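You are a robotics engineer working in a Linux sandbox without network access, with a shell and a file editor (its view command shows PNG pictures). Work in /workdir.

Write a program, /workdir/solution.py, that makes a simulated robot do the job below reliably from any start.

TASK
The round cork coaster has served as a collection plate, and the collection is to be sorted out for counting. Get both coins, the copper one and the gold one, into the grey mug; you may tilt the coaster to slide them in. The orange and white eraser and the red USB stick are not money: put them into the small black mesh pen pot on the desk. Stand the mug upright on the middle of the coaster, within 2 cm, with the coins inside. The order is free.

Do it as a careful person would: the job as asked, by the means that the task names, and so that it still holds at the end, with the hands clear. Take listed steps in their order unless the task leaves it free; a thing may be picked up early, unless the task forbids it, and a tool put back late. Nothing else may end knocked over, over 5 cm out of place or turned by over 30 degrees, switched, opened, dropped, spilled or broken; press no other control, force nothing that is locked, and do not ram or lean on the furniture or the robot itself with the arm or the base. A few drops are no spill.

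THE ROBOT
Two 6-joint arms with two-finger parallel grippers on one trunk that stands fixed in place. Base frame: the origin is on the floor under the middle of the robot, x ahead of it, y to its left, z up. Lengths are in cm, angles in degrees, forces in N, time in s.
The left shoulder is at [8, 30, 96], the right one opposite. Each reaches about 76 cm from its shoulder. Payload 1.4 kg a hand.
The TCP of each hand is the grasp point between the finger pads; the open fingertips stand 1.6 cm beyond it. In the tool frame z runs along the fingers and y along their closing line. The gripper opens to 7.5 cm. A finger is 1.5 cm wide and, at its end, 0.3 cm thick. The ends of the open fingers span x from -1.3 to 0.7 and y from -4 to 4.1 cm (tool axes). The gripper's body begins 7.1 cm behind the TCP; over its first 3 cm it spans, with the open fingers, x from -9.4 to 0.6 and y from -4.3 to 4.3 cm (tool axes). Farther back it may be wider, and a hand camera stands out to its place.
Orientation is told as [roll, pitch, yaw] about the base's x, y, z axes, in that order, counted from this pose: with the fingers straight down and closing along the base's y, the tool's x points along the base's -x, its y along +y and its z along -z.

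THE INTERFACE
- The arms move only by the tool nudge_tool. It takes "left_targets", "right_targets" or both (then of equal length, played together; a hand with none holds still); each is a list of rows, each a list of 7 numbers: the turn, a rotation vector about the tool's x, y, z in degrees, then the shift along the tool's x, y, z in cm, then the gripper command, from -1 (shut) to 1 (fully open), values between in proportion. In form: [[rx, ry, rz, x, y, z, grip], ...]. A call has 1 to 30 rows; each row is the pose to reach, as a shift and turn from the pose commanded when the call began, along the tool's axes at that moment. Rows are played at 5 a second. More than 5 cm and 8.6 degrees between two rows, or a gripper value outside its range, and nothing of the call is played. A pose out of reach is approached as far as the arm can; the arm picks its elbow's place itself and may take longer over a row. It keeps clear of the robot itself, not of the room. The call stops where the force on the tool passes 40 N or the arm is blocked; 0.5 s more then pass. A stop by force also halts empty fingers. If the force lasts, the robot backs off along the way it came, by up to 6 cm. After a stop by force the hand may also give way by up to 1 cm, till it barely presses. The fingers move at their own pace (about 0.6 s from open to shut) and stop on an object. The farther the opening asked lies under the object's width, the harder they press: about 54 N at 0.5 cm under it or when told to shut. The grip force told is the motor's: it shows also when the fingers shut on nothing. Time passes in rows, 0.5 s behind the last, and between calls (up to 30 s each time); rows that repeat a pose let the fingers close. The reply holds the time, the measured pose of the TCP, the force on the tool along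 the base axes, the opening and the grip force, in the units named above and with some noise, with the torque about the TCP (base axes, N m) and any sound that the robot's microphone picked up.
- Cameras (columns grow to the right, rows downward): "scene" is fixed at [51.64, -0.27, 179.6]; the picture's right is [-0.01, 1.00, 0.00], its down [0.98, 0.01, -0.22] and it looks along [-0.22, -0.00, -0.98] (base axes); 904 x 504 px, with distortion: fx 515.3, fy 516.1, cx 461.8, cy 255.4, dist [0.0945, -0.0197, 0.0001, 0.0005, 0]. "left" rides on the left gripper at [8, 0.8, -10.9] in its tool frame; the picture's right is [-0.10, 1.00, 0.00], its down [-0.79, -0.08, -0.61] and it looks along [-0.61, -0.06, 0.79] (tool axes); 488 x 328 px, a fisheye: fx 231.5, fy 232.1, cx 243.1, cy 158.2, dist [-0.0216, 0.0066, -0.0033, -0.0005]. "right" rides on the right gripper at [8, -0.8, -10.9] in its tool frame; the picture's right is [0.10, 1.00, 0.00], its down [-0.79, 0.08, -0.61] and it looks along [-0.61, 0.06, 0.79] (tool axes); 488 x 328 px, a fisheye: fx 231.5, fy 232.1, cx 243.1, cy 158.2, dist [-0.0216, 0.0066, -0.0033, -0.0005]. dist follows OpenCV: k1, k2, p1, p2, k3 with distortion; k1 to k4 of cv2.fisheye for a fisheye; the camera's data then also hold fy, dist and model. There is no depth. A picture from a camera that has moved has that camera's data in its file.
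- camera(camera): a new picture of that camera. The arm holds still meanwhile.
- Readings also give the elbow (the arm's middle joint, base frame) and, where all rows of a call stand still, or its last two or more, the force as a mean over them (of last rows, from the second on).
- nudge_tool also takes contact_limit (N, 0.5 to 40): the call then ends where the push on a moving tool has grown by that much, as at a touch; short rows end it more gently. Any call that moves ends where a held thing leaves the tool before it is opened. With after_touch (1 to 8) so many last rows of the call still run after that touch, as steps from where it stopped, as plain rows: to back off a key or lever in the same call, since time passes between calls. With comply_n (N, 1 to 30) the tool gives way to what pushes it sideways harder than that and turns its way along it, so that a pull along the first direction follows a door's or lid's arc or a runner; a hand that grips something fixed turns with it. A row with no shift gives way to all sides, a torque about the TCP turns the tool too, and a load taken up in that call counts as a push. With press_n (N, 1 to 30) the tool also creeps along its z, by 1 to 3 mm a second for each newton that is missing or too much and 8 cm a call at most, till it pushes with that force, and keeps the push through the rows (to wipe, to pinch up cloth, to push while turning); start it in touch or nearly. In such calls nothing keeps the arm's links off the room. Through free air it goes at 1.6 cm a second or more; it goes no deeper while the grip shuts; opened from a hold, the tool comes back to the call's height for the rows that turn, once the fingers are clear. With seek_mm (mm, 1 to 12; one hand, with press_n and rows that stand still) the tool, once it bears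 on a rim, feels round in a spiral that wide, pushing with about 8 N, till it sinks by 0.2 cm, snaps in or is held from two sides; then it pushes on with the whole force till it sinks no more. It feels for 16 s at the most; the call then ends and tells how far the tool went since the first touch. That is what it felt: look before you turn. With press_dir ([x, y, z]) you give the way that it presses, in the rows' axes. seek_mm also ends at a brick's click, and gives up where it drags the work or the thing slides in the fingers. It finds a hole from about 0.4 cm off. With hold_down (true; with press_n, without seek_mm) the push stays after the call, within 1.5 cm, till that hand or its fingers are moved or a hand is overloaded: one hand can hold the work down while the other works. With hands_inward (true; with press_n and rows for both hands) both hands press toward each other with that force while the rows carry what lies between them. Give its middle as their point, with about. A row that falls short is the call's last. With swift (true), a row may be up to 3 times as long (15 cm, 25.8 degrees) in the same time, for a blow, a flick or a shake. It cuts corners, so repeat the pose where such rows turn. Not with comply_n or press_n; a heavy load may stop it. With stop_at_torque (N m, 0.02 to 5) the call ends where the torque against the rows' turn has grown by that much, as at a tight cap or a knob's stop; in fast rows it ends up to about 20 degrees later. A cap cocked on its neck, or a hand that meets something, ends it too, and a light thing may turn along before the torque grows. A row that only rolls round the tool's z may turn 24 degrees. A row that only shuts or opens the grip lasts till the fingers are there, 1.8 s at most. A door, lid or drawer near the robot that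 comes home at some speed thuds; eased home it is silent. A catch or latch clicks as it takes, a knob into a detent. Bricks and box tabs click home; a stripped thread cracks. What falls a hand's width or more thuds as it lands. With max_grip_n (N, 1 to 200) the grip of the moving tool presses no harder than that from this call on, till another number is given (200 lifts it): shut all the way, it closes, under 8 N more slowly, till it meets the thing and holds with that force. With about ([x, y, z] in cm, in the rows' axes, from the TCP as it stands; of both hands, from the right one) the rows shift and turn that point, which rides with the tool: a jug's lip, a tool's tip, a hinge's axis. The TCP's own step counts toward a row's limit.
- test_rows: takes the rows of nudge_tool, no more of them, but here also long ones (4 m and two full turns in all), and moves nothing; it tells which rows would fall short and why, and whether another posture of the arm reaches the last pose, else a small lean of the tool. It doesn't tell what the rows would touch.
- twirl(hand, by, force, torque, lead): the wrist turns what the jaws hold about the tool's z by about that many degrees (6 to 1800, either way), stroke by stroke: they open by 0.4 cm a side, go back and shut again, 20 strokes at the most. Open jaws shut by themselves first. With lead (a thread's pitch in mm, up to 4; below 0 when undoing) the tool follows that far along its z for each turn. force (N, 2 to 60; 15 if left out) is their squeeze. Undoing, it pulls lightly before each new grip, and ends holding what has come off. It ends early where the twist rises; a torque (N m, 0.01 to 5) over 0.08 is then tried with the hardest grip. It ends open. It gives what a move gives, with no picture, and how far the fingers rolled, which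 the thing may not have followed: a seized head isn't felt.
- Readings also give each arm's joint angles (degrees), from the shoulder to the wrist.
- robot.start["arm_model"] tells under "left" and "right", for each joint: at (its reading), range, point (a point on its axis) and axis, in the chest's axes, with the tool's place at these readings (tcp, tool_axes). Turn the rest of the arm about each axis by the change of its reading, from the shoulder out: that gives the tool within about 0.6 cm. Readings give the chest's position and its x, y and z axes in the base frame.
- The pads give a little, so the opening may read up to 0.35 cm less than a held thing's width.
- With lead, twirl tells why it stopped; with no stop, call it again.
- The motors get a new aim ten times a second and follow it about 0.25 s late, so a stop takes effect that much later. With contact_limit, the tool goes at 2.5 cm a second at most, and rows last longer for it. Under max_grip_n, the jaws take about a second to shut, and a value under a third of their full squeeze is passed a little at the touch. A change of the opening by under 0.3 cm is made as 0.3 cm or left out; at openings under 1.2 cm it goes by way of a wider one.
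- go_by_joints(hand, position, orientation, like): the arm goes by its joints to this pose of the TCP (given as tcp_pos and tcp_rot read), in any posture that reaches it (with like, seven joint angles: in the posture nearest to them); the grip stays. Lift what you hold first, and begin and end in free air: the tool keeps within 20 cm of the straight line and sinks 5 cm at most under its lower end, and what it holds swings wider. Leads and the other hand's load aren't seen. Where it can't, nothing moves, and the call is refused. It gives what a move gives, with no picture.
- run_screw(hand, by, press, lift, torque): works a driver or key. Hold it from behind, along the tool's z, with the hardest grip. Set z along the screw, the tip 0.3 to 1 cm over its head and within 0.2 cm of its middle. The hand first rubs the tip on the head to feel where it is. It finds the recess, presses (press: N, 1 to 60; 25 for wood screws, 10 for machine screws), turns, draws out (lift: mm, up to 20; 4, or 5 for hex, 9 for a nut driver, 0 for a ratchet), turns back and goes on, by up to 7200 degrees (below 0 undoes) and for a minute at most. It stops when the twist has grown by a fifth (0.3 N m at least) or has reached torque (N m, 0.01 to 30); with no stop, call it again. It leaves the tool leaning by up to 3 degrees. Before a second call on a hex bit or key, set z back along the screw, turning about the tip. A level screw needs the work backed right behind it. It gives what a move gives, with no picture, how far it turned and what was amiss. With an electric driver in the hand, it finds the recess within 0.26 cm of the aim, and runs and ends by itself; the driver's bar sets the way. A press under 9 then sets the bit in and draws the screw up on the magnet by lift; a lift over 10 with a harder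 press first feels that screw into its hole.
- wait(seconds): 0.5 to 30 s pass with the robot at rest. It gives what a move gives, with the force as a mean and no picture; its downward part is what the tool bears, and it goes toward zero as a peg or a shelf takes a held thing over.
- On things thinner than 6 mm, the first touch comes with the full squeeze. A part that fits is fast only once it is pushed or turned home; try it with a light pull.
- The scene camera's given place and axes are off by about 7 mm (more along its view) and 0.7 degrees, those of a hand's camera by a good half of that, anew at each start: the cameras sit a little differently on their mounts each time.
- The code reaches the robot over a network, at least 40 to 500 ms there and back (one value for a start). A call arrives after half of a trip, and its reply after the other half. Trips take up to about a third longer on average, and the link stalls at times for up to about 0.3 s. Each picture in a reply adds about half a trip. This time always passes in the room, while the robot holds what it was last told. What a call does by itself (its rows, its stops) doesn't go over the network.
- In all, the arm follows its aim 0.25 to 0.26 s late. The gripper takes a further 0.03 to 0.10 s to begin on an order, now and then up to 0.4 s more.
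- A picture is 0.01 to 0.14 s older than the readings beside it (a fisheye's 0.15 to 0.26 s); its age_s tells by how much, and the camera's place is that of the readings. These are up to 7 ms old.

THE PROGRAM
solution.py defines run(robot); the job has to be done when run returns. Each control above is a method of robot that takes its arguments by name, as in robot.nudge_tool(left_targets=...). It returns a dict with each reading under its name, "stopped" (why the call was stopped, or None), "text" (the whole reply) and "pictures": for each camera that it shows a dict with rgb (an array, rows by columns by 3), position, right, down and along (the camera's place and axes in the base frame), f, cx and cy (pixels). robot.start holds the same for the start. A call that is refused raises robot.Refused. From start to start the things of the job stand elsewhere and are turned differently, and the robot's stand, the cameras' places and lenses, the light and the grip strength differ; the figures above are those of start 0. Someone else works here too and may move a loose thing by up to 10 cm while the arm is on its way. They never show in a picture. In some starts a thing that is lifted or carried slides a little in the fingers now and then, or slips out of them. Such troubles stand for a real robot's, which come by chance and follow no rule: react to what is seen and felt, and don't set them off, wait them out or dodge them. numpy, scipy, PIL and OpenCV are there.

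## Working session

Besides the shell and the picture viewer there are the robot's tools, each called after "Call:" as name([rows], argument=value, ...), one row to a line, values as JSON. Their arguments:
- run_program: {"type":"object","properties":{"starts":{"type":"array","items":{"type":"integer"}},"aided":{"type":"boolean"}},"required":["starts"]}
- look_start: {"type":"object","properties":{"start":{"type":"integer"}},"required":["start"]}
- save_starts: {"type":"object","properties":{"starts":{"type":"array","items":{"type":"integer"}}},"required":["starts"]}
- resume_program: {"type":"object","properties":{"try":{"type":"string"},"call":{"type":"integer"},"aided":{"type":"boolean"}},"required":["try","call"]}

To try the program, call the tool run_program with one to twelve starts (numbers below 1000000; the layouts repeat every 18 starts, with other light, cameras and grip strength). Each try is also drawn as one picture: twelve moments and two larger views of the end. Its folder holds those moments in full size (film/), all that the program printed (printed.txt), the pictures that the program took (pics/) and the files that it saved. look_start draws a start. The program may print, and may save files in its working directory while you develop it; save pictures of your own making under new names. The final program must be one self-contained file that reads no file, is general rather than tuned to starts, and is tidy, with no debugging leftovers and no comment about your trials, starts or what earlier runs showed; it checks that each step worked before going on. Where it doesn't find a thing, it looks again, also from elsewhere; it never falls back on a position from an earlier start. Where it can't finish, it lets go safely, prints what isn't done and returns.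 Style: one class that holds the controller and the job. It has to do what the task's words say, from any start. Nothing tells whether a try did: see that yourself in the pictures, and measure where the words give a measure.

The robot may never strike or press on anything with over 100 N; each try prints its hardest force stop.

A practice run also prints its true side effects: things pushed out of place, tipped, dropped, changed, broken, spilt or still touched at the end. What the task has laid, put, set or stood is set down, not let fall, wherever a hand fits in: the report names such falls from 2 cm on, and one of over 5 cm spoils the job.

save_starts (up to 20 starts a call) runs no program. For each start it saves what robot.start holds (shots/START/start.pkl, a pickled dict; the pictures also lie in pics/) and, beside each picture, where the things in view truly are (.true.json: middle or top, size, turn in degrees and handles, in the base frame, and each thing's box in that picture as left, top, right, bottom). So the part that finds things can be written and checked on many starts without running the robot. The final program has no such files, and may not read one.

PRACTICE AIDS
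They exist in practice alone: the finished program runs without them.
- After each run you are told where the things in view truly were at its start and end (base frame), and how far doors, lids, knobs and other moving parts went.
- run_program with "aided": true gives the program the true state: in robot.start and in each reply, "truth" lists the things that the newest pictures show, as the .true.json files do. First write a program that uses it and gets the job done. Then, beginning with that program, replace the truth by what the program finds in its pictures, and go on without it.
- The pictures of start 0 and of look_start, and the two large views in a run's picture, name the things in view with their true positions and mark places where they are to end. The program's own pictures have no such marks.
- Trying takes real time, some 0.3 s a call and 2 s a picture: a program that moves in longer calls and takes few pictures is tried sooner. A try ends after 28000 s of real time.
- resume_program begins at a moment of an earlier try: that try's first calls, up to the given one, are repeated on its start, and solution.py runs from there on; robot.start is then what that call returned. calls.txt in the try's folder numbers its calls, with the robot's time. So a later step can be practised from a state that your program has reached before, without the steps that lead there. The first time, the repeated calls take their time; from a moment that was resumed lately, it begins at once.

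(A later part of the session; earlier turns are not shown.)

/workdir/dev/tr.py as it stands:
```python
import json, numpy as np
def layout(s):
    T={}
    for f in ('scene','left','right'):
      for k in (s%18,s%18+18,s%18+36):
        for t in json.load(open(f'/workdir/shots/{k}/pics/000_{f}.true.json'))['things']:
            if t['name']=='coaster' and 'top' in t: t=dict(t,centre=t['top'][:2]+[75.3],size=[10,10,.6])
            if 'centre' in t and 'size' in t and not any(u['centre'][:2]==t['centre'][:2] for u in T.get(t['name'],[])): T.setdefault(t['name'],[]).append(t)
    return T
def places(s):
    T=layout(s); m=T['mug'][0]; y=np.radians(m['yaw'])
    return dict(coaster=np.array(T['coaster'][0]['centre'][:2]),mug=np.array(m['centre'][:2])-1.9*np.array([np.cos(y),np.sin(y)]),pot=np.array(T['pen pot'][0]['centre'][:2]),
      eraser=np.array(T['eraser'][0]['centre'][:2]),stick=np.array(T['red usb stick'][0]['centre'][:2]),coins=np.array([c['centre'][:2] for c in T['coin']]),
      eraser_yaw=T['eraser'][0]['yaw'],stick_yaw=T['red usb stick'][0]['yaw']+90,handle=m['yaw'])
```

```bash
cd /workdir && sed -n 421,841p src/d_job.py
```

```text
        else:
            score, points = coin_scores(view, self.pose(view["camera"])[0], NEAR)
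        for place in self.no_coins + [self.places[name] for name in ("mug", "pen pot", "coaster") if name in self.places]:
            score[np.linalg.norm((points - place)[..., :2], axis=-1) < 4] = 0
        return peaks(score, points, 0.6, 2 * COIN_RADIUS)

    def views_round(self, place=None):
        """Views of the desk: with the arms parked, then with each arm elsewhere, the one nearer to a place first."""
        self.park_both()
        yield self.view("scene")
        for hand in HANDS if place is not None and place[1] > 0 else HANDS[::-1]:
            inward = 1 if hand == "right" else -1
            base = self.arms[hand]["points"][0]
            for way, reach in ((50, 32), (25, 46), (0, 26), (-30, 34))[:4 if hand == "right" else 2]:
                position = at_height(base + reach * unit(inward * way), TRAVEL_HEIGHT + 2)
                self.travel(hand, position, tool_axes(inward * way, reach - 26), within=1.0)
                yield self.view("scene")
                yield self.view(hand)
            self.park(hand)

    def survey(self, *needed):
        """Finds the needed things anew, and the tall things too if the first view shows them. Gives that view."""
        missing, first = set(needed), None
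        for view in self.views_round(self.places.get(needed[0])):
            for name in THINGS:
                if name in missing or (first is None and name not in BARS):
                    if self.spot(view, name) or (name in missing & set(self.places) and self.spot(view, name, None)):
                        missing.discard(name)
            first = first or view
            self.first_view = self.first_view or view
            if not missing:
                if view is not first:
                    self.park_both()
                return first
        raise RuntimeError(f"the {' and the '.join(sorted(missing))} can't be seen")

    def notice_moves(self, *names):
        """Notes the new places of things that the scene camera shows to have been moved. Gives their names."""
        view, moved = self.view("scene"), []
        for name in THINGS:
            if name in names and name in self.places:
                place, yaw = self.places[name], self.yaws.get(name)
                if self.spot(view, name) and apart(place, self.places[name]) > 3:
                    moved.append(name)
                else:
                    self.places[name], self.yaws[name] = place, yaw
        return moved

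    def look_again(self, hand, name):
        """Finds a thing from the hand. Failing that, the scene camera has to show that it was moved."""
        moved = self.notice_moves(name, "pen pot", *["mug"] * (not self.holds("mug")))
        view = self.view(hand)
        if not self.spot(view, name) and name not in moved:
            raise RuntimeError(f"the {hand} hand doesn't see the {name}")
        return view

    def level(self, hand):
        """Learns where a hand's camera sits, from the open fingers, and how the hand is tilted, from a round thing."""
        if hand in self.levelled:
            return
        self.set_fingers(hand, FULL_OPEN)
        self.view(hand)
        unclear = {"mug": 0, "pen pot": 1, "coaster": 9 if self.floor_under(self.places["mug"]) > DESK else 0}
        self.look_at(hand, min(unclear.keys() & self.places.keys(),
                               key=lambda name: self.plan_look(hand, self.places[name])["cost"] + unclear[name]))
        self.levelled.add(hand)

    # -------------------------------------------------------------- approaching and taking

    def workable(self, plan, job):
        if np.isinf(plan["cost"]):
            raise RuntimeError(f"the {plan['hand']} arm has no way to {job}")
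        self.last_tool = plan["tool"]
        return plan

    def home_in(self, hand, make_plan, look, job, above=None):
        """Goes above the planned pose and looks, until the look leaves the plan standing. It notes the view there."""
        view = None
        for _ in range(6):
            plan = self.workable(make_plan(), job)
            position, tool = plan["position"], plan["tool"]
            position, tool = (position + above * UP, tool) if above else self.column(hand, position, tool)[-1]
            now, now_tool = self.pose(hand)
            if view and apart(now, position) < 2.2 and angle_between(tool, now_tool) < 18:
                return dict(plan, view=view)
            self.opening[hand] = plan.get("opening", self.opening[hand])
            self.travel(hand, position, tool, within=0.4 if above else 0.9)
            view = look()
        raise RuntimeError(f"the {hand} hand finds no steady way to {job}")

    def look_at(self, hand, name):
        """Finds a thing from a hand above it, and gives the view."""
        return self.home_in(hand, lambda: self.plan_look(hand, self.places[name]), lambda: self.look_again(hand, name),
                            f"look at the {name}")["view"]

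    def straddle(self, hand, name, plan, look, slack):
        """Sets the open fingertips down on both sides of a thing, and corrects them by what the camera then shows.

        The slack is how far they may stand off along the fingers' faces and along their closing line.
        """
        position, tool = plan["position"], plan["tool"]
        self.opening[hand] = plan["opening"]
        for attempt in range(4):
            self.move(hand, position + 1.6 * UP, tool, within=0.2)
            above = self.pose(hand)[0]
            self.touch_down(hand)
            drift, too_high = self.pose(hand)[0] - above, self.pose(hand)[0][2] - position[2]
            if too_high > 1.3:
                raise RuntimeError(f"the fingertips came down on something {too_high:.1f} cm high")
            self.shift[hand][2] -= too_high
            look()
            now, now_tool = self.pose(hand)
            miss = (self.places[name] - now - now_tool @ plan["aim"]) * [1, 1, 0]
            across = abs(miss @ tool[:, 1])
            along = np.linalg.norm(miss - (miss @ tool[:, 1]) * tool[:, 1])
            DEBUG.append(('high', round(float(too_high), 2), (miss @ tool).round(2)[:2].tolist()))
            if along < slack[0] + 0.05 * attempt and across < slack[1]:
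                return
            position = at_height(now + miss - 0.7 * drift, position[2])
            self.rise(hand, 1.6)
        raise RuntimeError(f"the fingertips don't come to stand beside the {name}")

    def drop_into(self, hand, name, gap):
        """Lets the held thing go inside the mug or the pen pot. After a setback it reaches in another way."""
        for attempt in range(3):
            try:
                self.reach_into(hand, name, gap)
                break
            except RuntimeError as trouble:
                if not self.held or attempt == 2:
                    raise
                self.note_setback(trouble)
        self.release(hand, gap)
        self.rise(hand, 4)

    def reach_into(self, hand, name, gap):
        """Brings the held thing over the mug or the pen pot and lowers it as far as it fits."""
        def make_plan():
            return self.plan_drop(hand, name, self.held["shape"], self.held["width"] + gap)

        def look():
            view = self.look_again(hand, name)
            if self.held["name"] in BARS:
                self.check_load(view)
            return view

        plan = self.home_in(hand, make_plan, look, f"reach into the {name}")
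        position, tool = plan["position"], plan["tool"]
        self.move(hand, at_height(position, max(position[2] + 1, self.places[name][2] + 3.2)), tool, within=0.2)
        self.lower(hand, position, tool, within=0.7)

    # -------------------------------------------------------------- the job

    def move_coin(self):
        """Takes one coin to the mug. True once both are in."""
        self.survey("coaster", "mug")
        hand, coin = self.coin_on_coaster() or self.coin_on_desk()
        self.pinch(hand, coin)
        self.drop_into(hand, "mug", 0.7)
        self.coins, self.coins_in_mug = [], self.coins_in_mug + 1
        return self.coins_in_mug == 2

    def coin_hand(self, place):
        """Chooses and readies the hand for a coin near a place."""
        def cost(hand):
            return min(self.plan_pinch(hand, place)["cost"], 9) + self.plan_drop(hand, "mug", COIN_IN_HAND, 3.0)["cost"]

        self.coins = []
        hand = self.best_hand(cost, "take a coin to the mug")
        self.level(hand)
        self.opening[hand] = COIN_OPENING
        return hand

    def coin_on_coaster(self):
        """A hand and the coin on the coaster that is easiest to take, or None."""
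        hand = self.coin_hand(self.places["coaster"])
        for _ in range(3):
            view = self.look_at(hand, "coaster")
            self.coins = self.spot_coins(view, self.places["coaster"], COASTER_RADIUS - 0.5)[:2 - self.coins_in_mug]
            if not self.coins:
                return None
            costs = [self.plan_pinch(hand, coin)["cost"] for coin in self.coins]
            if min(costs) < 2.5 or not self.coaster_is_cramped(hand):
                break
            self.pull_coaster(hand)
        return hand, self.coins[int(np.argmin(costs))]

    def coin_on_desk(self):
        """A hand and a coin that has come to lie on the desk."""
        for view in self.views_round():
            for place in self.stray_coins(view):
                if min(self.plan_pinch(hand, place)["cost"] for hand in HANDS) > 9:
                    continue
                self.park_both()
                hand = self.coin_hand(place)
                plan = self.workable(self.plan_look(hand, place), "look at the stray coin")
                self.travel(hand, plan["position"], plan["tool"], within=1.0)
                self.coins = self.spot_coins(self.view(hand), place, 3.5)
                if self.coins:
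                    return hand, self.coins[0]
                self.no_coins.append(place)
                self.park(hand)
        raise RuntimeError("no coin is to be seen on the coaster or the desk")

    def coaster_is_cramped(self, hand):
        return self.places["coaster"][0] - self.shift[hand][0] < PLATE_FRONT + 8

    def pull_coaster(self, hand):
        """Draws the coaster a little way out from under the robot's plate with the fingertips."""
        coaster, pull = self.places["coaster"], np.array([3.0, 0, 0])
        ways, yaws, leans = choices(np.arange(-60, 61, 15), np.arange(-90, 91, 15), [0, -15, -30])
        spots, tools = coaster + 3 * unit(ways), tool_axes(yaws, leans)
        positions = spots - tools @ [0, 0, TIP]
        costs = (ways / 60) ** 2 - leans / 40
        costs += sum(self.pose_costs(hand, positions + shift, tools, 1.5) for shift in (0, pull, 6 * UP))
        for coin in self.coins:
            costs += 5 * (np.linalg.norm(spots - coin, axis=1) < COIN_RADIUS + 1.5)
        plan = self.workable(self.best_of(hand, costs, tools, position=positions), "pull the coaster clear")
        self.opening[hand] = 1.5
        self.travel(hand, plan["position"] + 1.6 * UP, plan["tool"])
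        self.touch_down(hand)
        self.press_down(hand, rows=12, slide=pull)
        self.rise(hand, 3)
        self.survey("coaster")

    def pinch(self, hand, coin):
        def look():
            view = self.view(hand)
            if self.floor_under(coin) > DESK and self.pose(hand)[0][2] > DESK + 4:
                self.spot(view, "coaster", 6)
            found = self.spot_coins(view, self.places["coin"], 1.9)
            if not found:
                raise RuntimeError("the coin isn't where it was")
            self.places["coin"] = found[0]
            return view

        self.places["coin"] = coin
        plan = self.home_in(hand, lambda: self.plan_pinch(hand, self.places["coin"]), look, "pinch the coin", above=3)
        self.straddle(hand, "coin", plan, look, slack=(0.3, 0.45))
        self.grasp(hand, "coin", (1.8, 2.7), 200, cylinder(self.places["coin"], COIN_RADIUS, 0), pressing=True)
        self.rise(hand, 3)

    def place_mug(self):
        """Stands the mug on the coaster. True once the scene camera shows it on the middle."""
        def goal(swing=0):
            return self.places["coaster"] + MUG_HEIGHT * UP - MUG_OUTLINE_SHIFT / 3 * unit(self.yaws["mug"] + swing)

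        self.survey("mug", "coaster")
        if self.mug_is_centred():
            return True
        if all(np.isinf(self.plan_mug_move(h, goal())["cost"]) and self.coaster_is_cramped(h) for h in HANDS):
            hand = self.nearest_hand("coaster")
            self.level(hand)
            self.pull_coaster(hand)
        hand = self.best_hand(lambda h: self.plan_mug_move(h, goal())["cost"], "carry the mug to the coaster")
        self.level(hand)
        self.opening[hand] = RIM_OPENING
        plan = self.home_in(hand, lambda: self.plan_mug_move(hand, goal()), lambda: self.look_again(hand, "mug"),
                            "carry the mug to the coaster")
        self.move(hand, plan["position"] + (RIM_GRIP_DEPTH + 1) * UP, plan["tool"], within=0.2)
        self.lower(hand, plan["position"], plan["tool"])
        rim, swing = self.places["mug"], turn(plan["swing"] * UP)
        self.grasp(hand, "mug", (0.1, 1.5), 200, cylinder(rim, MUG_RADIUS + 0.2, MUG_HEIGHT))
        position, tool = self.pose(hand)
        offset, tool = swing @ (position - rim), swing @ tool
        self.take_up(hand)
        for _ in range(4):
            before = goal(plan["swing"])
            self.carry(hand, before + offset + (MUG_LIFT - COASTER_THICK) * UP, tool)
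            if not self.spot(self.view(hand), "coaster"):
                self.notice_moves("coaster")
            if apart(before, goal(plan["swing"])) < 2:
                break
        self.move(hand, goal(plan["swing"]) + offset + 1.2 * UP, tool, within=0.2)
        self.places["mug"], self.yaws["mug"] = goal(plan["swing"]), self.yaws["mug"] + plan["swing"]
        self.set_down(hand, RIM_OPENING - 0.6)
        self.mug_placings += 1
        return False

    def mug_is_centred(self):
        """Whether the mug's foot is on the coaster's middle. At first its outline with the handle has to be, too."""
        mug, coaster = self.places["mug"], self.places["coaster"]
        outline = mug + MUG_OUTLINE_SHIFT * unit(self.yaws["mug"])
        return apart(mug, coaster) < 1.4 and (apart(outline, coaster) < 1.9 or self.mug_placings > 1)

    def take_up(self, hand):
        """Lifts the mug in small steps, as its weight bends the soft wrist and would drag it sideways."""
        position, tool = self.pose(hand)
        for _ in range(14):
            lift = self.pose(hand)[0][2] - position[2]
            if lift > MUG_LIFT - 0.6:
                return
            self.play(hand, [(position + min(lift + 0.8, MUG_LIFT) * UP, tool)])
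        raise RuntimeError("the mug doesn't come off the desk")

    def carry(self, hand, position, tool):
        """Carries the mug low over the desk, in short steps, so that a mug that has slid down isn't dragged."""
        way = in_rows(self.pose(hand), [(position, tool)], 3.0)
        if np.isinf(self.pose_costs(hand, *map(np.array, zip(*way)), 1.0, "carried mug", self.held["shape"])).any():
            raise RuntimeError("the mug can't be carried straight there")
        for pose in way:
            self.play(hand, [pose], 1.2)
            if self.pose(hand)[0][2] > pose[0][2] + 1.3:
                raise RuntimeError("the hand has lost the mug's weight")
        self.move(hand, position, tool, within=0.5, pace=1.2)

    def set_down(self, hand, gap):
        self.held["landing"] = True
        self.touch_down(hand)
        self.release(hand, gap)
        self.rise(hand, 4)

    def stow(self, name):
        """Puts the eraser or the USB stick into the pen pot. True once it is seen in there."""
        view = self.survey("pen pot")
        seen = self.spot(view, name) or self.spot(view, name, None)
        if not seen or apart(self.places[name], self.places["pen pot"]) < POT_RADIUS:
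            if name in self.taken and (seen or self.in_pot(view, name)):
                return True
            self.survey(name)
        bar = BARS[name]
        load = box([-bar["length"] / 2, bar["length"] / 2], [-bar["width"] / 2, bar["width"] / 2], [TIP - 0.5])
        hand = self.best_hand(lambda h: self.plan_bar_grip(h, name)["cost"] + self.plan_drop(h, "pen pot", load, 3)["cost"],
                              f"take the {name} to the pen pot")
        self.level(hand)
        self.take_bar(hand, name)
        self.drop_into(hand, "pen pot", 0.9)
        return False

    def bar_shape(self, name, middle, yaw):
        bar = BARS[name]
        corners = box([-0.5, 0, 0.5], [-0.5, 0.5], [-0.5, 0.5]) * [bar["length"], bar["width"], bar["height"]]
        return middle + corners @ turn(yaw * UP).T

    def take_bar(self, hand, name):
        self.look_at(hand, name)
        plan = self.home_in(hand, lambda: self.plan_bar_grip(hand, name), lambda: self.look_again(hand, name),
                            f"take the {name}", above=3)
        by_ends = plan["width"] == BARS[name]["length"]
        self.straddle(hand, name, plan, lambda: self.spot(self.view(hand), name, 4), (0.45 if by_ends else 0.9, 0.7))
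        self.grasp(hand, name, (BARS[name]["height"] - 0.4, plan["width"] + 0.8), 25,
                   self.bar_shape(name, self.places[name], self.yaws[name]))
        self.rise(hand, 3)

    def check_load(self, view):
        """Notes where the held bar now sits in the fingers, by viewing it as if the hand were where it took it."""
        name, (position, tool) = self.held["name"], self.held["pose"]
        found = find_bar(dict(posed(view["unposed"], position, tool), clear=view["past load"]), name, position, 3)
        if found and apart(found[0], position + tool @ self.held["shape"].mean(0)) < 2:
            self.held["shape"] = (self.bar_shape(name, *found) - position) @ tool

    def in_pot(self, view, name):
        """Whether a thing's colour shows inside the pen pot, if need be from a hand above it."""
        def shows(view):
            pot = self.places["pen pot"]
            rgb, seen, points = plan_view(view, pot, POT_RADIUS, DESK + 1, 0.15)
            seen &= np.linalg.norm((points - pot)[..., :2], axis=-1) < POT_RADIUS - 0.2
            area = ((colour_of(blurred(rgb, 1.5), name) > 16) & seen).sum() * 0.15 ** 2
            DEBUG.append(('area', round(area, 1)))
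            return area > 1.5

        if shows(view):
            return True
        hand = self.nearest_hand("pen pot")
        return shows(posed(self.look_at(hand, "pen pot")["unposed"], *self.pose(hand)))

    def put_back(self):
        """Sets a held mug down on the spot, and any other held thing where it was taken from."""
        if not self.held:
            return
        hand, (position, tool) = self.held["hand"], self.held["pose"]
        try:
            if not self.holds("mug"):
                self.travel(hand, position + 1.5 * UP, tool)
        finally:
            if self.held:
                self.set_down(hand, 3 if self.holds("mug") else 1.5)

    def note_setback(self, trouble):
        print(f"Setback: {trouble}.")
        if self.last_tool is not None:
            self.failed_tools.append(self.last_tool)
        self.last_tool = None

    def persist(self, step, tries):
        """Repeats a step till it tells that its part of the job is done."""
        self.failed_tools = []
        for _ in range(tries):
            try:
                self.put_back()
                if step():
                    return True
            except RuntimeError as trouble:
                self.note_setback(trouble)
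        return False

    def prepare(self):
        """Finds everything, and levels the hand that will reach for the pen pot while the mug stands near it."""
        self.survey("mug", "coaster", "pen pot")
        self.level(self.nearest_hand("pen pot"))
        return True

    def park_both(self):
        for hand in HANDS:
            self.park(hand)
        return True

    def run(self):
        self.persist(self.prepare, 2)
        parts = {"the coins aren't both in the mug": (self.move_coin, 10),
                 "the mug isn't on the middle of the coaster": (self.place_mug, 7),
                 "the eraser isn't in the pen pot": (lambda: self.stow("eraser"), 7),
                 "the USB stick isn't in the pen pot": (lambda: self.stow("USB stick"), 7)}
        undone = [text for text, (step, tries) in parts.items() if not self.persist(step, tries)]
        if not self.persist(self.park_both, 3):
            undone.append("the hands aren't back at their places")
        print("Not done: " + "; ".join(undone) + "." if undone else "The job is done.")


def run(robot):
    Sorter(robot).run()
```

```bash
cd /workdir && cat lg; cat sheet; cat dev/tail.py; cat dev/slip.py; cat dev/ed.py; cat dev/pl.py; ls runs/017_start11; ./lg 017_start11 | head -120
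```

```text
#!/usr/bin/env python3
"""lg RUN [from to] [-m] : compact log; -m shows moves"""
import sys,re,glob
a=[x for x in sys.argv[1:] if x!='-m']; moves='-m' in sys.argv
d=glob.glob(f'/workdir/runs/{a[0]}*')[0] if not a[0].endswith('.txt') else None
lo,hi=(int(a[1]),int(a[2])) if len(a)>2 else (0,9999)
for l in open(d+'/log.txt' if d else a[0]):
    m=re.match(r'\[ *(\d+) +(\d+)\]( *)(.*)',l)
    if not m: print(l.rstrip()); continue
    n=int(m[1]); t=m[4].rstrip()
    if not lo<=n<=hi: continue
    if t.startswith(('park','put_back','press_down','touch_down','reach_into')) or (not moves and (t.startswith(('travel','workable','level ','home_in','lower','release','survey','best_hand','check_load','coin_on_c','take_bar','prepare')) or (t.startswith('. ') and 'STOP' not in t and 'HEARD' not in t))): continue
    if 'notice_moves' in t and '=> ()' in t and not moves: continue
    t=t.replace(' => True',':').replace(' => False',': NO').replace('spot ','').replace(', ',',').replace('position=','').replace('tool=','').replace('hand=','').replace(' None => True',':').replace(' None => False',': NO').replace("the force on the tool changed by as much as was asked",'touch')
    print(n,t[:170])
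#!/usr/bin/env python3
"""sheet RUN n n n ... : hand/scene pictures of those calls -> dev/v.png"""
import sys; sys.path.insert(0,'/workdir/dev')
from rec import *
ims=[]
for a in sys.argv[1:]:
    if a.startswith('0') : d=rundir(a); F=picmap(d)[2]; continue
    f=F[int(a)]; im=cv2.imread(f)
    if 'scene' in f: im=im[176:504,208:696].copy()
    cv2.putText(im,d.split('start')[-1]+':'+a,(5,15),0,.5,(0,255,255)); ims.append(im)
n=min(3,len(ims))
while len(ims)%n: ims.append(ims[0]*0)
cv2.imwrite('/workdir/dev/v.png',np.vstack([np.hstack(ims[i:i+n]) for i in range(0,len(ims),n)]))


# ================= DEV TAIL =================
import time as _time, pickle as _pickle, traceback as _tb, types as _types
_LOG = [None]; _DEPTH = [0]; _QUIET = [0]; _LAST = {}; _SPY = [None]
def _log(*a):
    print(f"[{_SPY[0].n:3d} {_SPY[0].clock:5.0f}]", ' ' * _DEPTH[0], *a, file=_LOG[0], flush=True)
def _euler(t):
    e = Rotation.from_matrix(t @ np.diag([-1., 1, -1])).as_euler('xyz', degrees=True)
    return f"y{e[2]:.0f}/l{-e[1]:.0f}/r{e[0]:.0f}"
def _s(x):
    if isinstance(x, np.ndarray):
        if x.shape == (3, 3): return _euler(x)
        return str(np.round(x, 1).tolist()).replace(' ', '') if x.size <= 3 else f'<{x.shape}>'
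    if isinstance(x, dict):
        if 'rgb' in x: return f"<{x.get('camera')}>"
        return '{' + ' '.join(f"{k}={_s(v)}" for k, v in x.items() if k in ('hand', 'cost', 'position', 'tool', 'swing', 'width')) + '}'
    if isinstance(x, (list, tuple)): return '(' + ','.join(_s(v) for v in x[:5]) + ')'
    if isinstance(x, (float, np.floating)): return f"{x:.2f}"
    if callable(x): return 'f'
    return str(x)
class _Spy:
    def __init__(s, robot):
        s.r, s.start, s.n, s.clock, s.rec = robot, robot.start, 0, 0, []
        s.Refused = robot.Refused
    def __getattr__(s, k):
        def call(**kw):
            r = getattr(s.r, k)(**kw)
            s.n += 1; s.clock = r.get('clock', s.clock) or s.clock
            s.rec.append((k, kw, dict(r, pictures={c: {a: b for a, b in p.items() if a != 'rgb'} for c, p in (r.get('pictures') or {}).items()})))
            if k == 'nudge_tool':
                h = 'left' if 'left_targets' in kw else 'right'; rows = kw[h + '_targets']
                o = {a: (np.round(b, 1).tolist() if a == 'press_dir' else b) for a, b in kw.items() if 'targets' not in a and a != 'press_dir'}
                _log(f". {h[0]} {len(rows)}r {o or ''} -> {_s(np.array(r[h+'_tcp_pos']))} {_s(np.array(r[h+'_tcp_rot']))} w={r[h+'_opening']} F={_s(np.array(r[h+'_wrist_force']))}",
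                     r['stopped'] and 'STOP ' + r['stopped'][:110] or '', r.get('heard') and 'HEARD ' + str(r['heard']) or '')
            return r
        return call
def _trace(name):
    f = getattr(Sorter, name)
    leaf = name in ('spot', 'spot_coins', 'stray_coins', 'notice_moves', 'workable', 'best_hand', 'view')
    def g(self, *a, **k):
        if name == 'level' and a[0] in self.levelled: return
        if name == 'spot' and a[0]['camera'] == 'scene' and _QUIET[0]: return f(self, *a, **k)
        _QUIET[0] += name == 'notice_moves'
        head = name + ' ' + ' '.join([_s(v) for v in a] + [f"{x}={_s(v)}" for x, v in k.items()])
        if not leaf: _log(head)
        _DEPTH[0] += 1
        try:
            r = f(self, *a, **k)
        except RuntimeError as e:
            if not hasattr(e, 'seen'): e.seen = 1; _log('!!!', e)
            raise
        finally:
            _DEPTH[0] -= 1; _QUIET[0] -= name == 'notice_moves'
        extra = ''
        if name == 'spot' and r:
            extra = f"{_s(self.places[a[1]])} {_s(self.yaws.get(a[1]) or '')}" + (f" sh{_s(self.shift[a[0]['camera']])}" if a[0]['camera'] in HANDS else '')
        if name == 'level':
            _log('  levelled', _s(self.shift[a[0]]), _s(turn_vector(self.tilt[a[0]])), [(_s(m[0]), _s(m[1])) for m in self.mounts[a[0]]])
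        if name == 'spot' and a[0]['camera'] == 'scene' and r and _LAST.get(a[1]) is not None and apart(_LAST[a[1]], self.places[a[1]]) < .5: DEBUG.clear(); return r
        if name == 'spot' and a[0]['camera'] == 'scene' and r: _LAST[a[1]] = self.places[a[1]]
        if leaf or DEBUG:
            _log((head if leaf else '') + ' =>', '' if name == 'workable' else _s(r), extra, str(DEBUG[:1 if name == 'spot' and a[1] in BARS else 3])[:90].replace("'", '') if DEBUG else '')
        DEBUG.clear(); DEBUG2.clear()
        return r
    setattr(Sorter, name, g)
for _n in [n for n, v in vars(Sorter).items() if isinstance(v, _types.FunctionType) and n in (
        'spot spot_coins stray_coins workable best_hand travel lower press_down grasp release park survey level home_in straddle '
        'drop_into move_coin coin_on_desk notice_moves coin_on_coaster pull_coaster pinch place_mug carry set_down stow take_bar check_load in_pot '
        'put_back take_up mind_slip touch_down reach_into prepare finish count_coins relay push_clear sweep coins_in check_mug check_all').split()]:
    _trace(_n)
def run(robot, logname='log.txt'):
    _LOG[0] = open(logname, 'w'); spy = _SPY[0] = _Spy(robot); t0 = _time.process_time()
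    S = _SPY[0].S = Sorter(spy)
    try:
        (globals().get('DEV_MAIN') or Sorter.run)(S)
    except Exception:
        _log(_tb.format_exc()); print(_tb.format_exc()[-700:])
        if logname != 'log.txt': raise
    finally:
        print(f"calls {spy.n}, clock {spy.clock:.0f}, cpu {_time.process_time() - t0:.0f}")
        if logname == 'log.txt':
            _pickle.dump((dict(robot.start, pictures={}), spy.rec), open('rec.pkl', 'wb'))

# emulated slips: name -> list of (height of the hand over the grasp, distance from the grasp) at which the fingers let go once
_SLIPS = {'coin': [(2.5, 0), (8, 6)], 'mug': [(0.5, 8)], 'eraser': [(2.5, 0)], 'USB stick': [(8, 5)]}
_send = Sorter.send
def _slipping(self, hand, rows, **o):
    if self.held and self.held['hand'] == hand and _SLIPS.get(self.held['name']) and not o:
        h, d = _SLIPS[self.held['name']][0]; p, t = self.pose(hand); p0 = self.held['pose'][0]
        ks = [k for k, r in enumerate(rows) if (p + t @ r[3:])[2] - p0[2] > h and apart(p + t @ r[3:], p0) >= d]
        if ks:
            _SLIPS[self.held['name']].pop(0); k = ks[0]; rows = list(rows) + [rows[-1]] * max(0, k + 4 - len(rows))
            g = lambda i: 2 * (self.held['width'] + 0.6) / FULL_OPEN - 1 if k <= i < k + 2 else -1
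            real = self.robot.r.nudge_tool
            class _R:
                def __getattr__(s, a): return getattr(rr, a)
                def nudge_tool(s, **kw):
                    kw[hand + '_targets'] = [r[:6] + [g(i)] for i, r in enumerate(kw[hand + '_targets'])]
                    return rr.nudge_tool(**kw)
            rr = self.robot.r; self.robot.r = _R(); _log('EMULATED SLIP', self.held['name'], k, len(rows))
            try: return _send(self, hand, rows[:30])
            finally: self.robot.r = rr
    return _send(self, hand, rows, **o)
Sorter.send = _slipping
import re
def sub(p,pairs):
    s=open(p).read()
    for a,b in pairs:
        assert s.count(a)==1,(s.count(a),a)
        s=s.replace(a,b)
    open(p,'w').write(s)
def method(name,text,p='/workdir/src/d_job.py',after=None):
    """replace (or insert after `after`, or delete with '') a method / function"""
    s=open(p).read(); ind='    ' if 'd_job' in p else ''
    m=re.search(rf'^{ind}def {after or name}\(.*?(?=^{ind}def |^{ind}# ---|^def |^DEBUG|\Z)',s,re.S|re.M); assert m,name
    tail=re.search(r'\n*$',m[0])[0]; text=text.strip('\n')+tail if text else ''
    open(p,'w').write(s[:m.end()]+text+s[m.end():] if after else s[:m.start()]+text+s[m.end():])
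H,V,A,J=[f'/workdir/src/{f}.py' for f in('a_head','b_vision','c_arm','d_job')]
import sys,pickle,time; sys.path.insert(0,'/workdir/dev')
import tr
exec(''.join(open(f'/workdir/src/{f}.py').read() for f in('a_head','b_vision','c_arm','d_job')))
class Fake:
    def __init__(s,st): s.start=st
    def camera(s,camera): return s.start
    def wait(s,seconds): return s.start
def desc(S,p):
    if np.isinf(p['cost']): return '-'
    e=Rotation.from_matrix(p['tool']@np.diag([-1.,1,-1])).as_euler('xyz',degrees=True)
    return f"{p['cost']:.1f}(y{wrapped(e[2]-S.outward(p['hand'],p['position'])):.0f} l{-e[1]:.0f}"+(f" r{e[0]:.0f}" if abs(e[0])>1 else '')+(' END' if p.get('width',0)>3 else '')+(f" s{p['swing']:.0f}" if 'swing' in p else '')+')'
def setup(s):
    S=Sorter(Fake(pickle.load(open(f'/workdir/shots/{s}/start.pkl','rb')))); P=tr.places(s)
    S.places={'coaster':at_height(P['coaster'],75.6),'mug':at_height(P['mug'],84.5),'pen pot':at_height(P['pot'],84.8),'eraser':at_height(P['eraser'],75.6),'USB stick':at_height(P['stick'],75.4)}
    S.yaws={'mug':P['handle'],'eraser':P['eraser_yaw'],'USB stick':P['stick_yaw']+4}; S.coins=[at_height(c,75.7) for c in P['coins']]
    return S
if __name__=='__main__':
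  for s in range(18):
    t0=time.time(); S=setup(s); S.levelled=set(HANDS); cs=S.coins; h=S.coin_hand(S.places['coaster']); S.coins=cs
    o=[h[0],'coins']+[desc(S,S.plan_pinch(h,c)) for c in S.coins]; p=S.plan_drop(h,'mug',COIN_IN_HAND,3.0); o+=['in',desc(S,p),'%.1f'%p['position'][2]]
    o+=['mug']+[desc(S,S.plan_mug_move(h,S.places['coaster']+9.5*UP)) for h in HANDS]
    S.places['mug']=S.places['coaster']+9.5*UP
    for n in BARS: o+=[n[:3]]+[desc(S,S.plan_bar_grip(h,n)) for h in HANDS[n!='eraser':]]
    p=S.plan_drop('right','pen pot',box([-2.7,2.7],[-.9,.9],[1.1]),2.7); o+=['pot',desc(S,p),'%.1f'%p['position'][2]]
    print(s,*o)
  print(time.time()-t0)
calls.txt
film
film.png
log.txt
pics
printed.txt
rec.pkl
solution.py
1 <scene> mug: [35.2,10.6,84.5] 310.00 [(mug,0.9)]
1 <scene> coaster: [23.2,26.2,75.6]  [(coaster,0.96)]
1 <scene> pen pot: [55.0,-8.8,84.8]  [(pen pot,0.6)]
8 <right> mug: [35.2,10.6,84.5] 310.00 sh[-1.6,2.2,-0.7] [(mug,0.92),(share,0.86,[0.5,1.1,-0.7])]
13 <right> mug: [35.2,10.6,84.5] 310.00 sh[-1.7,2.5,-0.7] [(mug,0.87),(share,0.92,[0.1,-0.2,0.0])]
13 levelled [-1.7,2.5,-0.7] [0.7,0.9,0.0] [('[0.1,-0.1,0.0]','0.66'),('[0.2,-0.1,-0.1]','0.51'),('[0.1,-0.1,0.0]','0.43')]
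13 move_coin
23 <left> mug: [35.7,6.9,84.4] 310.00 sh[0.0,0.0,-0.8] [(mug,0.88),(share,0.83,[4.1,2.9,-0.8])]
27 <left> mug: [35.7,6.9,84.4] 310.00 sh[-0.1,0.2,-0.9] [(mug,0.95),(share,0.88,[1.1,0.4,-0.1])]
27 levelled [-0.1,0.2,-0.9] [5.2,3.4,0.0] [('[0.7,0.5,-0.3]','0.61'),('[0.5,0.4,-0.3]','0.56'),('[0.5,0.4,-0.2]','0.54')]
27 !!! the left arm has no way to look at the coaster
27 move_coin
31 !!! the left arm has no way to look at the coaster
31 move_coin
32 !!! the left arm has no way to look at the coaster
32 move_coin
33 !!! the left arm has no way to look at the coaster
33 move_coin
34 !!! the left arm has no way to look at the coaster
34 move_coin
35 !!! the left arm has no way to look at the coaster
35 move_coin
36 !!! the left arm has no way to look at the coaster
36 move_coin
37 !!! the left arm has no way to look at the coaster
37 move_coin
38 !!! the left arm has no way to look at the coaster
38 move_coin
39 !!! the left arm has no way to look at the coaster
39 place_mug
44 <left> mug: [35.1,10.5,84.5] 320.00 sh[-0.9,3.0,-1.1] [(mug,0.99),(share,0.88,[0.2,1.7,-0.2])]
48 <left> mug: [35.1,10.5,84.5] 320.00 sh[-0.8,3.2,-1.3] [(mug,1.02),(share,0.96,[-0.0,0.9,-0.2])]
53 grasp left mug (0.10,1.50) 200 <(72,3)>
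54 take_up left
59 carry left [27.0,26.9,85.9] y-99/l30/r0
63 EMULATED SLIP mug 1 5
64 mind_slip left
65 !!! the mug slipped out of the fingers
65 place_mug
68 <scene> mug: [28.9,17.3,84.5] 280.00 [(mug,0.87)]
73 <left> mug: [28.9,17.3,84.5] 280.00 sh[-1.1,3.3,-1.2] [(mug,1.05),(share,0.97,[-0.7,-0.4,0.1])]
77 grasp left mug (0.10,1.50) 200 <(72,3)>
78 take_up left
82 carry left [27.0,25.6,85.6] y-114/l23/r-0
89 <left> coaster: [23.2,26.2,75.6]  sh[-1.7,2.5,-0.7] [(coaster,0.91),(share,0.54,[0.1,0.0,0.4])]
91 set_down left 3.00
96 place_mug
99 <scene> mug: [25.2,26.6,85.1] 260.00 [(mug,0.89)]
103 <left> mug: [25.2,26.6,85.1] 260.00 sh[-1.0,3.8,-1.0] [(mug,0.78),(share,0.77,[-2.0,-2.0,-0.3])]
107 grasp left mug (0.10,1.50) 200 <(72,3)>
108 take_up left
111 carry left [26.9,25.8,85.6] y80/l15/r1
114 <left> coaster: [23.4,26.2,75.6]  sh[-1.0,3.8,-0.6] [(coaster,0.91),(share,0.48,[-0.2,0.6,0.4])]
116 set_down left 3.00
120 place_mug
123 <scene> mug: [23.3,26.2,85.1] 270.00 [(mug,0.87)]
123 stow eraser
124 <scene> eraser: [51.2,4.9,75.6] 160.00 [(0.52,[51.2,4.9])]
128 <right> eraser: [51.2,4.9,75.6] 167.00 sh[-0.6,2.8,-0.7] [(0.75,[50.1,4.7])]
139 <right> eraser: [51.2,4.9,75.6] 169.00 sh[-0.4,2.6,-0.7] [(0.66,[51.1,5.1])]
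139 straddle right eraser {[50.8,5.0,76.7] width=2.20 right cost=0.68 y-11/l24/r-0} f (0.90,0.70)
145 <right> eraser 4: [51.2,4.9,75.6] 172.00 sh[-0.9,2.6,-0.2] [(0.77,[51.8,4.8])]
145 => None  [(high,-0.47,[-0.34,-0.06])]
145 grasp right eraser (0.80,3.00) 25 <(12,3)>
146 EMULATED SLIP eraser 2 6
148 drop_into right pen pot 0.90
152 <right> pen pot: [55.0,-8.8,84.8]  sh[-1.3,2.6,-0.0] [(pen pot,0.59),(share,0.54,[1.2,0.1,0.2])]
152 => None  [(1.11,[50.8,4.4]),(1.13,[50.8,4.4]),(1.17,[50.9,4.4])]
159 stow eraser
162 <scene> eraser: NO  [(1.68,[55.6,-8.2])]
162 <scene> eraser None: NO  [(1.06,[25.8,22.7])]
162 in_pot <scene> eraser
162 => True  [(area,np.float64(7.1))]
162 stow USB stick
163 <scene> USB stick: [41.3,-9.1,75.4] 58.00 [(0.34,[41.3,-9.1])]
165 notice_moves USB stick pen pot mug => (pen pot)  [(0.3,[41.3,-9.1]),(0.41,[41.3,-9.1]),(mug,0.88)]
167 <right> USB stick: [41.3,-9.1,75.4] 64.00 sh[-1.1,2.2,-0.0] [(0.31,[41.2,-8.8])]
167 !!! the right arm has no way to take the USB stick
167 stow USB stick
174 <right> USB stick: [41.3,-9.1,75.4] 64.00 sh[-1.0,2.2,-0.0] [(0.48,[41.2,-9.1])]
185 <right> USB stick: [41.3,-9.1,75.4] 63.00 sh[-1.7,2.0,-0.0] [(0.45,[42.0,-8.9])]
185 straddle right USB stick {[41.2,-9.3,76.7] width=1.80 right cost=0.00 y63/l12/r0} f (0.90,0.70)
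190 <right> USB stick 4: [41.3,-9.1,75.4] 62.00 sh[-1.8,2.2,-0.0] [(0.85,[41.4,-9.3])]
190 => None  [(high,-0.02,[0.37,0.15])]
190 grasp right USB stick (0.40,2.60) 25 <(12,3)>
193 drop_into right pen pot 0.90
193 EMULATED SLIP USB stick 8 15
194 . r 15r  -> [56.8,-10.2,91.5] [-3.3,-25.3,54.9] w=0.0 F=[4.3,1.4,0.3]  HEARD thud
194 mind_slip right
195 !!! the USB stick slipped out of the fingers
195 stow USB stick
198 <scene> USB stick: [47.6,2.1,75.4] 51.00 [(0.3,[47.6,2.1])]
203 <right> USB stick: [47.6,2.1,75.4] 57.00 sh[-1.3,2.4,-0.0] [(0.48,[47.1,1.9])]
214 <right> USB stick: [47.6,2.1,75.4] 55.00 sh[-1.9,2.0,-0.0] [(0.77,[48.2,2.5])]
214 straddle right USB stick {[47.4,1.8,76.7] width=1.80 right cost=0.78 y55/l16/r0} f (0.90,0.70)
221 <right> USB stick 4: [47.6,2.1,75.4] 54.00 sh[-1.9,2.2,-0.2] [(0.7,[47.6,1.9])]
221 => None  [(high,0.14,[0.8,0.15])]
221 grasp right USB stick (0.40,2.60) 25 <(12,3)>
224 drop_into right pen pot 0.90
229 <right> pen pot: [55.2,-8.8,84.8]  sh[-1.5,2.6,-0.0] [(pen pot,0.41),(share,0.41,[1.1,0.3,0.1])]
229 => None  [(1.53,[46.4,0.7]),(1.56,[46.4,0.8])]
235 stow USB stick
238 <scene> USB stick: [56.7,-8.1,75.4] 341.00 [(0.87,[56.7,-8.1])]
```

```bash
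cd /workdir && ./lg 017_start10 | head -150
```

```text
1 <scene> mug: [42.2,-0.8,84.5] 310.00 [(mug,0.88)]
1 <scene> coaster: [28.8,14.2,75.6]  [(coaster,0.95)]
1 <scene> pen pot: [53.2,-23.0,84.8]  [(pen pot,0.65)]
8 <right> mug: [37.3,-5.0,84.4] 310.00 sh[0.0,0.0,-0.3] [(mug,0.99),(share,0.59,[3.1,0.2,-0.3])]
12 <right> mug: [37.3,-5.0,84.4] 310.00 sh[-0.1,0.2,-0.2] [(mug,0.91),(share,0.89,[0.5,-0.5,0.1])]
12 levelled [-0.1,0.2,-0.2] [3.6,-0.2,0.0] [('[-0.5,0.3,0.8]','0.57'),('[-0.5,0.3,0.8]','0.55'),('[-0.5,0.3,0.8]','0.54')]
12 move_coin
16 <scene> mug: [37.1,-5.2,84.5] 310.00 [(mug,0.86)]
23 <left> coaster: [28.8,14.2,75.6]  sh[0.7,-0.9,-0.1] [(coaster,0.96),(share,1.0,[0.8,-0.8,-0.1])]
23 levelled [0.7,-0.9,-0.1] [0.8,-0.8,0.0] [('[0.1,-0.3,0.0]','0.58'),('[0.1,-0.3,0.1]','0.75')]
27 <left> coaster: [28.8,14.2,75.6]  sh[0.5,-1.0,-0.1] [(coaster,0.95),(share,1.0,[-0.0,-0.5,-0.0])]
27 spot_coins <left> [28.8,14.2,75.6] 4.50 => ([26.9,13.4,75.7],[30.8,13.9,75.7])  [(peak,0.42,[26.9,13.4]),(peak,0.38,[30.8,13.9])]
27 pinch left [30.8,13.9,75.7]
35 <left> coaster 6: [28.8,14.2,75.6]  sh[0.3,-0.7,0.0] [(coaster,0.94),(share,0.89,[0.1,-0.6,0.1])]
35 spot_coins <left> [30.8,13.9,75.7] 1.90 => ([30.9,14.0,75.7])  [(peak,0.66,[30.9,14.0])]
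35 straddle left coin {[30.9,14.0,77.2] left cost=0.00 y5/l-0/r0} f slack=(0.30,0.45)
41 spot_coins <left> [30.9,14.0,75.7] 1.90 => ([30.8,13.9,75.7])  [(peak,0.42,[30.8,13.9])]
41 => None  [(high,0.03,[0.28,0.05])]
41 grasp left coin (1.80,2.70) 200 <(72,3)> pressing=True
43 EMULATED SLIP coin 2 6
44 mind_slip left
45 !!! the coin slipped out of the fingers
45 move_coin
52 <left> coaster: [28.8,13.8,75.6]  sh[0.4,-1.0,-0.1] [(coaster,0.96),(share,1.0,[0.1,-0.5,-0.1])]
52 spot_coins <left> [28.8,13.8,75.6] 4.50 => ([26.9,13.1,75.7],[30.6,14.4,75.7])  [(peak,0.49,[26.9,13.1]),(peak,0.48,[30.6,14.4])]
52 pinch left [30.6,14.4,75.7]
60 <left> coaster 6: [28.8,13.8,75.6]  sh[0.3,-0.7,-0.0] [(coaster,0.94),(share,0.87,[-0.2,-0.3,0.1])]
60 spot_coins <left> [30.6,14.4,75.7] 1.90 => ([30.6,14.3,75.7])  [(peak,0.68,[30.6,14.3])]
60 straddle left coin {[30.6,14.3,77.2] left cost=0.00 y-18/l-0/r0} f slack=(0.30,0.45)
67 spot_coins <left> [30.6,14.3,75.7] 1.90 => ([30.5,14.1,75.7])  [(peak,0.52,[30.5,14.1])]
74 => None  [(high,0.05,[0.37,-0.03])]
77 spot_coins <left> [30.5,14.1,75.7] 1.90 => ([30.4,14.2,75.7])  [(peak,0.54,[30.4,14.2])]
84 => None  [(high,-0.01,[0.5,0.14])]
87 spot_coins <left> [30.4,14.2,75.7] 1.90 => ([30.4,14.2,75.7])  [(peak,0.56,[30.4,14.2])]
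87 => None  [(high,0.0,[0.27,0.18])]
87 grasp left coin (1.80,2.70) 200 <(72,3)> pressing=True
91 drop_into left mug 0.70
91 EMULATED SLIP coin 8 15
92 . l 15r  -> [37.1,-4.5,91.1] [-2.1,-18.4,-18.2] w=0.0 F=[-5.6,6.4,-2.2]  HEARD thud
92 mind_slip left
93 !!! the coin slipped out of the fingers
93 move_coin
95 <scene> coaster: [28.4,13.6,75.6]  [(coaster,0.95)]
100 <left> coaster: [28.4,13.6,75.6]  sh[0.1,-0.8,-0.1] [(coaster,0.91),(share,0.97,[-0.3,-0.1,-0.0])]
100 spot_coins <left> [28.4,13.6,75.6] 4.50 => ([26.5,12.8,75.7])  [(peak,0.43,[26.5,12.8])]
100 pinch left [26.5,12.8,75.7]
108 <left> coaster 6: [28.4,13.6,75.6]  sh[0.3,-0.7,-0.1] [(coaster,0.89),(share,0.74,[-0.4,-0.0,-0.0])]
108 spot_coins <left> [26.5,12.8,75.7] 1.90 => ([26.5,12.9,75.7])  [(peak,0.75,[26.5,12.9])]
108 straddle left coin {[26.5,12.9,77.2] left cost=0.00 y-32/l-0/r0} f slack=(0.30,0.45)
115 spot_coins <left> [26.5,12.9,75.7] 1.90 => ([26.6,12.7,75.7])  [(peak,0.68,[26.6,12.7])]
115 => None  [(high,-0.06,[0.23,-0.08])]
115 grasp left coin (1.80,2.70) 200 <(72,3)> pressing=True
119 drop_into left mug 0.70
123 <left> mug: [37.1,-5.2,84.5] 310.00 sh[0.1,-1.2,-0.4] [(mug,1.01),(share,0.8,[0.4,-0.2,-0.3])]
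132 move_coin
139 <left> coaster: [28.2,13.2,75.6]  sh[0.1,-0.9,-0.2] [(coaster,0.93),(share,0.98,[-0.2,-0.1,0.2])]
139 spot_coins <left> [28.2,13.2,75.6] 4.50 => ()
139 coin_on_desk
142 stray_coins <scene> => ([33.6,9.1,75.1],[61.2,-52.9,75.1])  [(peak,0.95,[33.6,9.1]),(peak,0.62,[61.2,-52.9])]
145 spot_coins <left> [33.6,9.1,75.1] 3.50 => ([33.7,9.1,75.1])  [(peak,0.74,[33.7,9.1])]
145 pinch left [33.7,9.1,75.1]
155 spot_coins <left> [33.7,9.1,75.1] 1.90 => ([33.3,9.1,75.1])  [(peak,0.59,[33.3,9.1])]
155 straddle left coin {[33.3,9.1,76.6] left cost=0.00 y-22/l-0/r0} f slack=(0.30,0.45)
160 spot_coins <left> [33.3,9.1,75.1] 1.90 => ([33.2,8.9,75.1])  [(peak,0.44,[33.2,8.9])]
160 => None  [(high,-0.1,[0.07,-0.22])]
160 grasp left coin (1.80,2.70) 200 <(72,3)> pressing=True
164 drop_into left mug 0.70
169 <left> mug: [37.1,-5.2,84.5] 310.00 sh[0.0,-1.2,-0.3] [(mug,0.98),(share,0.8,[0.5,-0.3,-0.2])]
176 place_mug
184 <left> mug: [37.1,-5.2,84.5] 310.00 sh[0.1,-1.1,-0.4] [(mug,1.01),(share,0.94,[-0.5,1.0,-0.0])]
188 grasp left mug (0.10,1.50) 200 <(72,3)>
189 take_up left
195 carry left [27.4,17.5,85.7] y-4/l15/r0
198 EMULATED SLIP mug 0 4
199 mind_slip left
200 !!! the mug slipped out of the fingers
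200 place_mug
203 <scene> mug: [33.7,2.0,84.5] 310.00 [(mug,0.84)]
207 <left> mug: [33.7,2.0,84.5] 310.00 sh[0.3,-0.9,-0.3] [(mug,1.08),(share,0.89,[-0.1,0.4,0.1])]
211 grasp left mug (0.10,1.50) 200 <(72,3)>
212 take_up left
217 carry left [29.0,17.3,85.7] y-30/l15/r0
220 mind_slip left
221 !!! the mug slid in the fingers
221 set_down left 3
226 place_mug
229 <scene> mug: [30.5,8.0,84.5] 300.00 [(mug,0.78)]
229 <scene> coaster: [27.6,13.8,75.6]  [(coaster,0.95)]
233 <left> mug: NO  [(mug,0.47)]
233 !!! the left hand doesn't see the mug
233 place_mug
241 <right> mug: NO  [(mug,0.51)]
241 !!! the right hand doesn't see the mug
241 place_mug
250 <right> mug: [30.5,8.0,84.5] 300.00 sh[-0.7,0.4,-0.3] [(mug,0.56),(share,0.37,[-0.3,-0.3,-0.1])]
254 grasp right mug (0.10,1.50) 200 <(72,3)>
255 take_up right
260 carry right [24.2,12.2,85.4] y117/l23/r-0
265 <right> coaster: [27.6,13.8,75.6]  sh[-0.9,0.2,-0.2] [(coaster,0.56),(share,0.33,[-0.3,0.2,0.1])]
265 set_down right 3.00
270 place_mug
274 <scene> mug: [26.3,16.1,85.1] 310.00 [(mug,0.86)]
279 <right> mug: [26.3,16.1,85.1] 310.00 sh[-0.6,0.4,-0.4] [(mug,0.96),(share,0.89,[-0.7,1.3,-0.3])]
284 grasp right mug (0.10,1.50) 200 <(72,3)>
285 take_up right
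291 carry right [24.2,12.2,85.6] y111/l22/r-0
294 <right> coaster: [27.8,13.6,75.6]  sh[-0.1,1.6,-0.2] [(coaster,0.43),(share,0.27,[0.0,-0.2,0.2])]
295 set_down right 3.00
300 place_mug
304 <scene> mug: [27.2,12.9,85.1] 300.00 [(mug,0.88)]
304 <scene> coaster: [27.0,12.2,75.6]  [(coaster,0.87)]
304 stow eraser
305 <scene> eraser: [60.7,-4.6,75.6] 133.00 [(0.4,[60.7,-4.6])]
310 <right> eraser: [60.7,-4.6,75.6] 133.00 sh[1.1,-0.4,-0.2] [(0.81,[59.5,-2.6])]
314 <right> eraser: [60.7,-4.6,75.6] 132.00 sh[1.0,-0.5,-0.2] [(0.91,[60.8,-4.6])]
324 <right> eraser: [60.7,-4.6,75.6] 144.00 sh[0.5,-1.0,-0.2] [(0.76,[61.2,-4.1])]
324 straddle right eraser {[60.0,-4.3,76.8] width=2.20 right cost=1.87 y-36/l40/r6} f (0.90,0.70)
330 <right> eraser 4: [60.7,-4.6,75.6] 331.00 sh[-0.1,-0.2,0.0] [(0.96,[61.3,-5.4])]
330 => None  [(high,-0.19,[-0.64,-0.14])]
330 grasp right eraser (0.80,3.00) 25 <(12,3)>
331 EMULATED SLIP eraser 2 6
333 drop_into right pen pot 0.90
337 <right> pen pot: [53.2,-23.0,84.8]  sh[0.5,-1.1,0.1] [(pen pot,0.43),(share,0.41,[0.6,-1.3,0.1])]
337 => None  [(1.46,[58.1,3.0]),(2.06,[59.1,-3.0]),(2.4,[54.8,-9.4])]
343 stow eraser
346 <scene> eraser: NO
346 <scene> eraser None: [53.2,-23.3,75.6] 161.00 [(0.39,[53.2,-23.3])]
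346 stow USB stick
347 <scene> USB stick: [46.3,-16.1,75.4] 57.00 [(0.29,[46.3,-16.1])]
351 <right> USB stick: [46.3,-16.1,75.4] 61.00 sh[0.2,-0.5,0.1] [(0.45,[46.6,-16.7])]
361 <right> USB stick: [46.3,-16.1,75.4] 59.00 sh[-0.2,-0.9,0.1] [(0.7,[46.7,-15.7])]
361 straddle right USB stick {[46.2,-16.1,76.8] width=1.80 right cost=0.57 y59/l4/r-6} f (0.90,0.70)
367 <right> USB stick 4: [46.3,-16.1,75.4] 238.00 sh[0.5,0.2,-0.1] [(0.55,[45.6,-17.2])]
372 => None  [(high,0.16,[1.49,0.36])]
376 <right> USB stick 4: [46.3,-16.1,75.4] 59.00 sh[-0.2,-0.7,-0.1] [(0.92,[46.9,-15.2])]
376 => None  [(high,0.0,[-0.75,0.11])]
376 grasp right USB stick (0.40,2.60) 25 <(12,3)>
379 drop_into right pen pot 0.90
379 EMULATED SLIP USB stick 8 12
380 mind_slip right
381 !!! the USB stick slipped out of the fingers
381 stow USB stick
384 <scene> USB stick: NO
384 <scene> USB stick None: [51.2,4.9,75.4] 297.00 [(0.27,[51.2,4.9])]
389 <right> USB stick: [51.2,4.9,75.4] 299.00 sh[-0.5,-0.1,-0.1] [(0.5,[51.5,4.3])]
399 <right> USB stick: [51.2,4.9,75.4] 302.00 sh[-0.2,-0.5,-0.1] [(0.83,[50.9,5.2])]
399 straddle right USB stick {[51.2,4.4,77.0] width=1.80 right cost=1.63 y115/l24/r-12} f (0.90,0.70)
405 <right> USB stick 4: [51.2,4.9,75.4] 303.00 sh[0.0,-0.9,0.3] [(1.01,[51.0,5.3])]
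405 => None  [(high,-0.37,[-0.41,0.29])]
405 grasp right USB stick (0.40,2.60) 25 <(12,3)>
```

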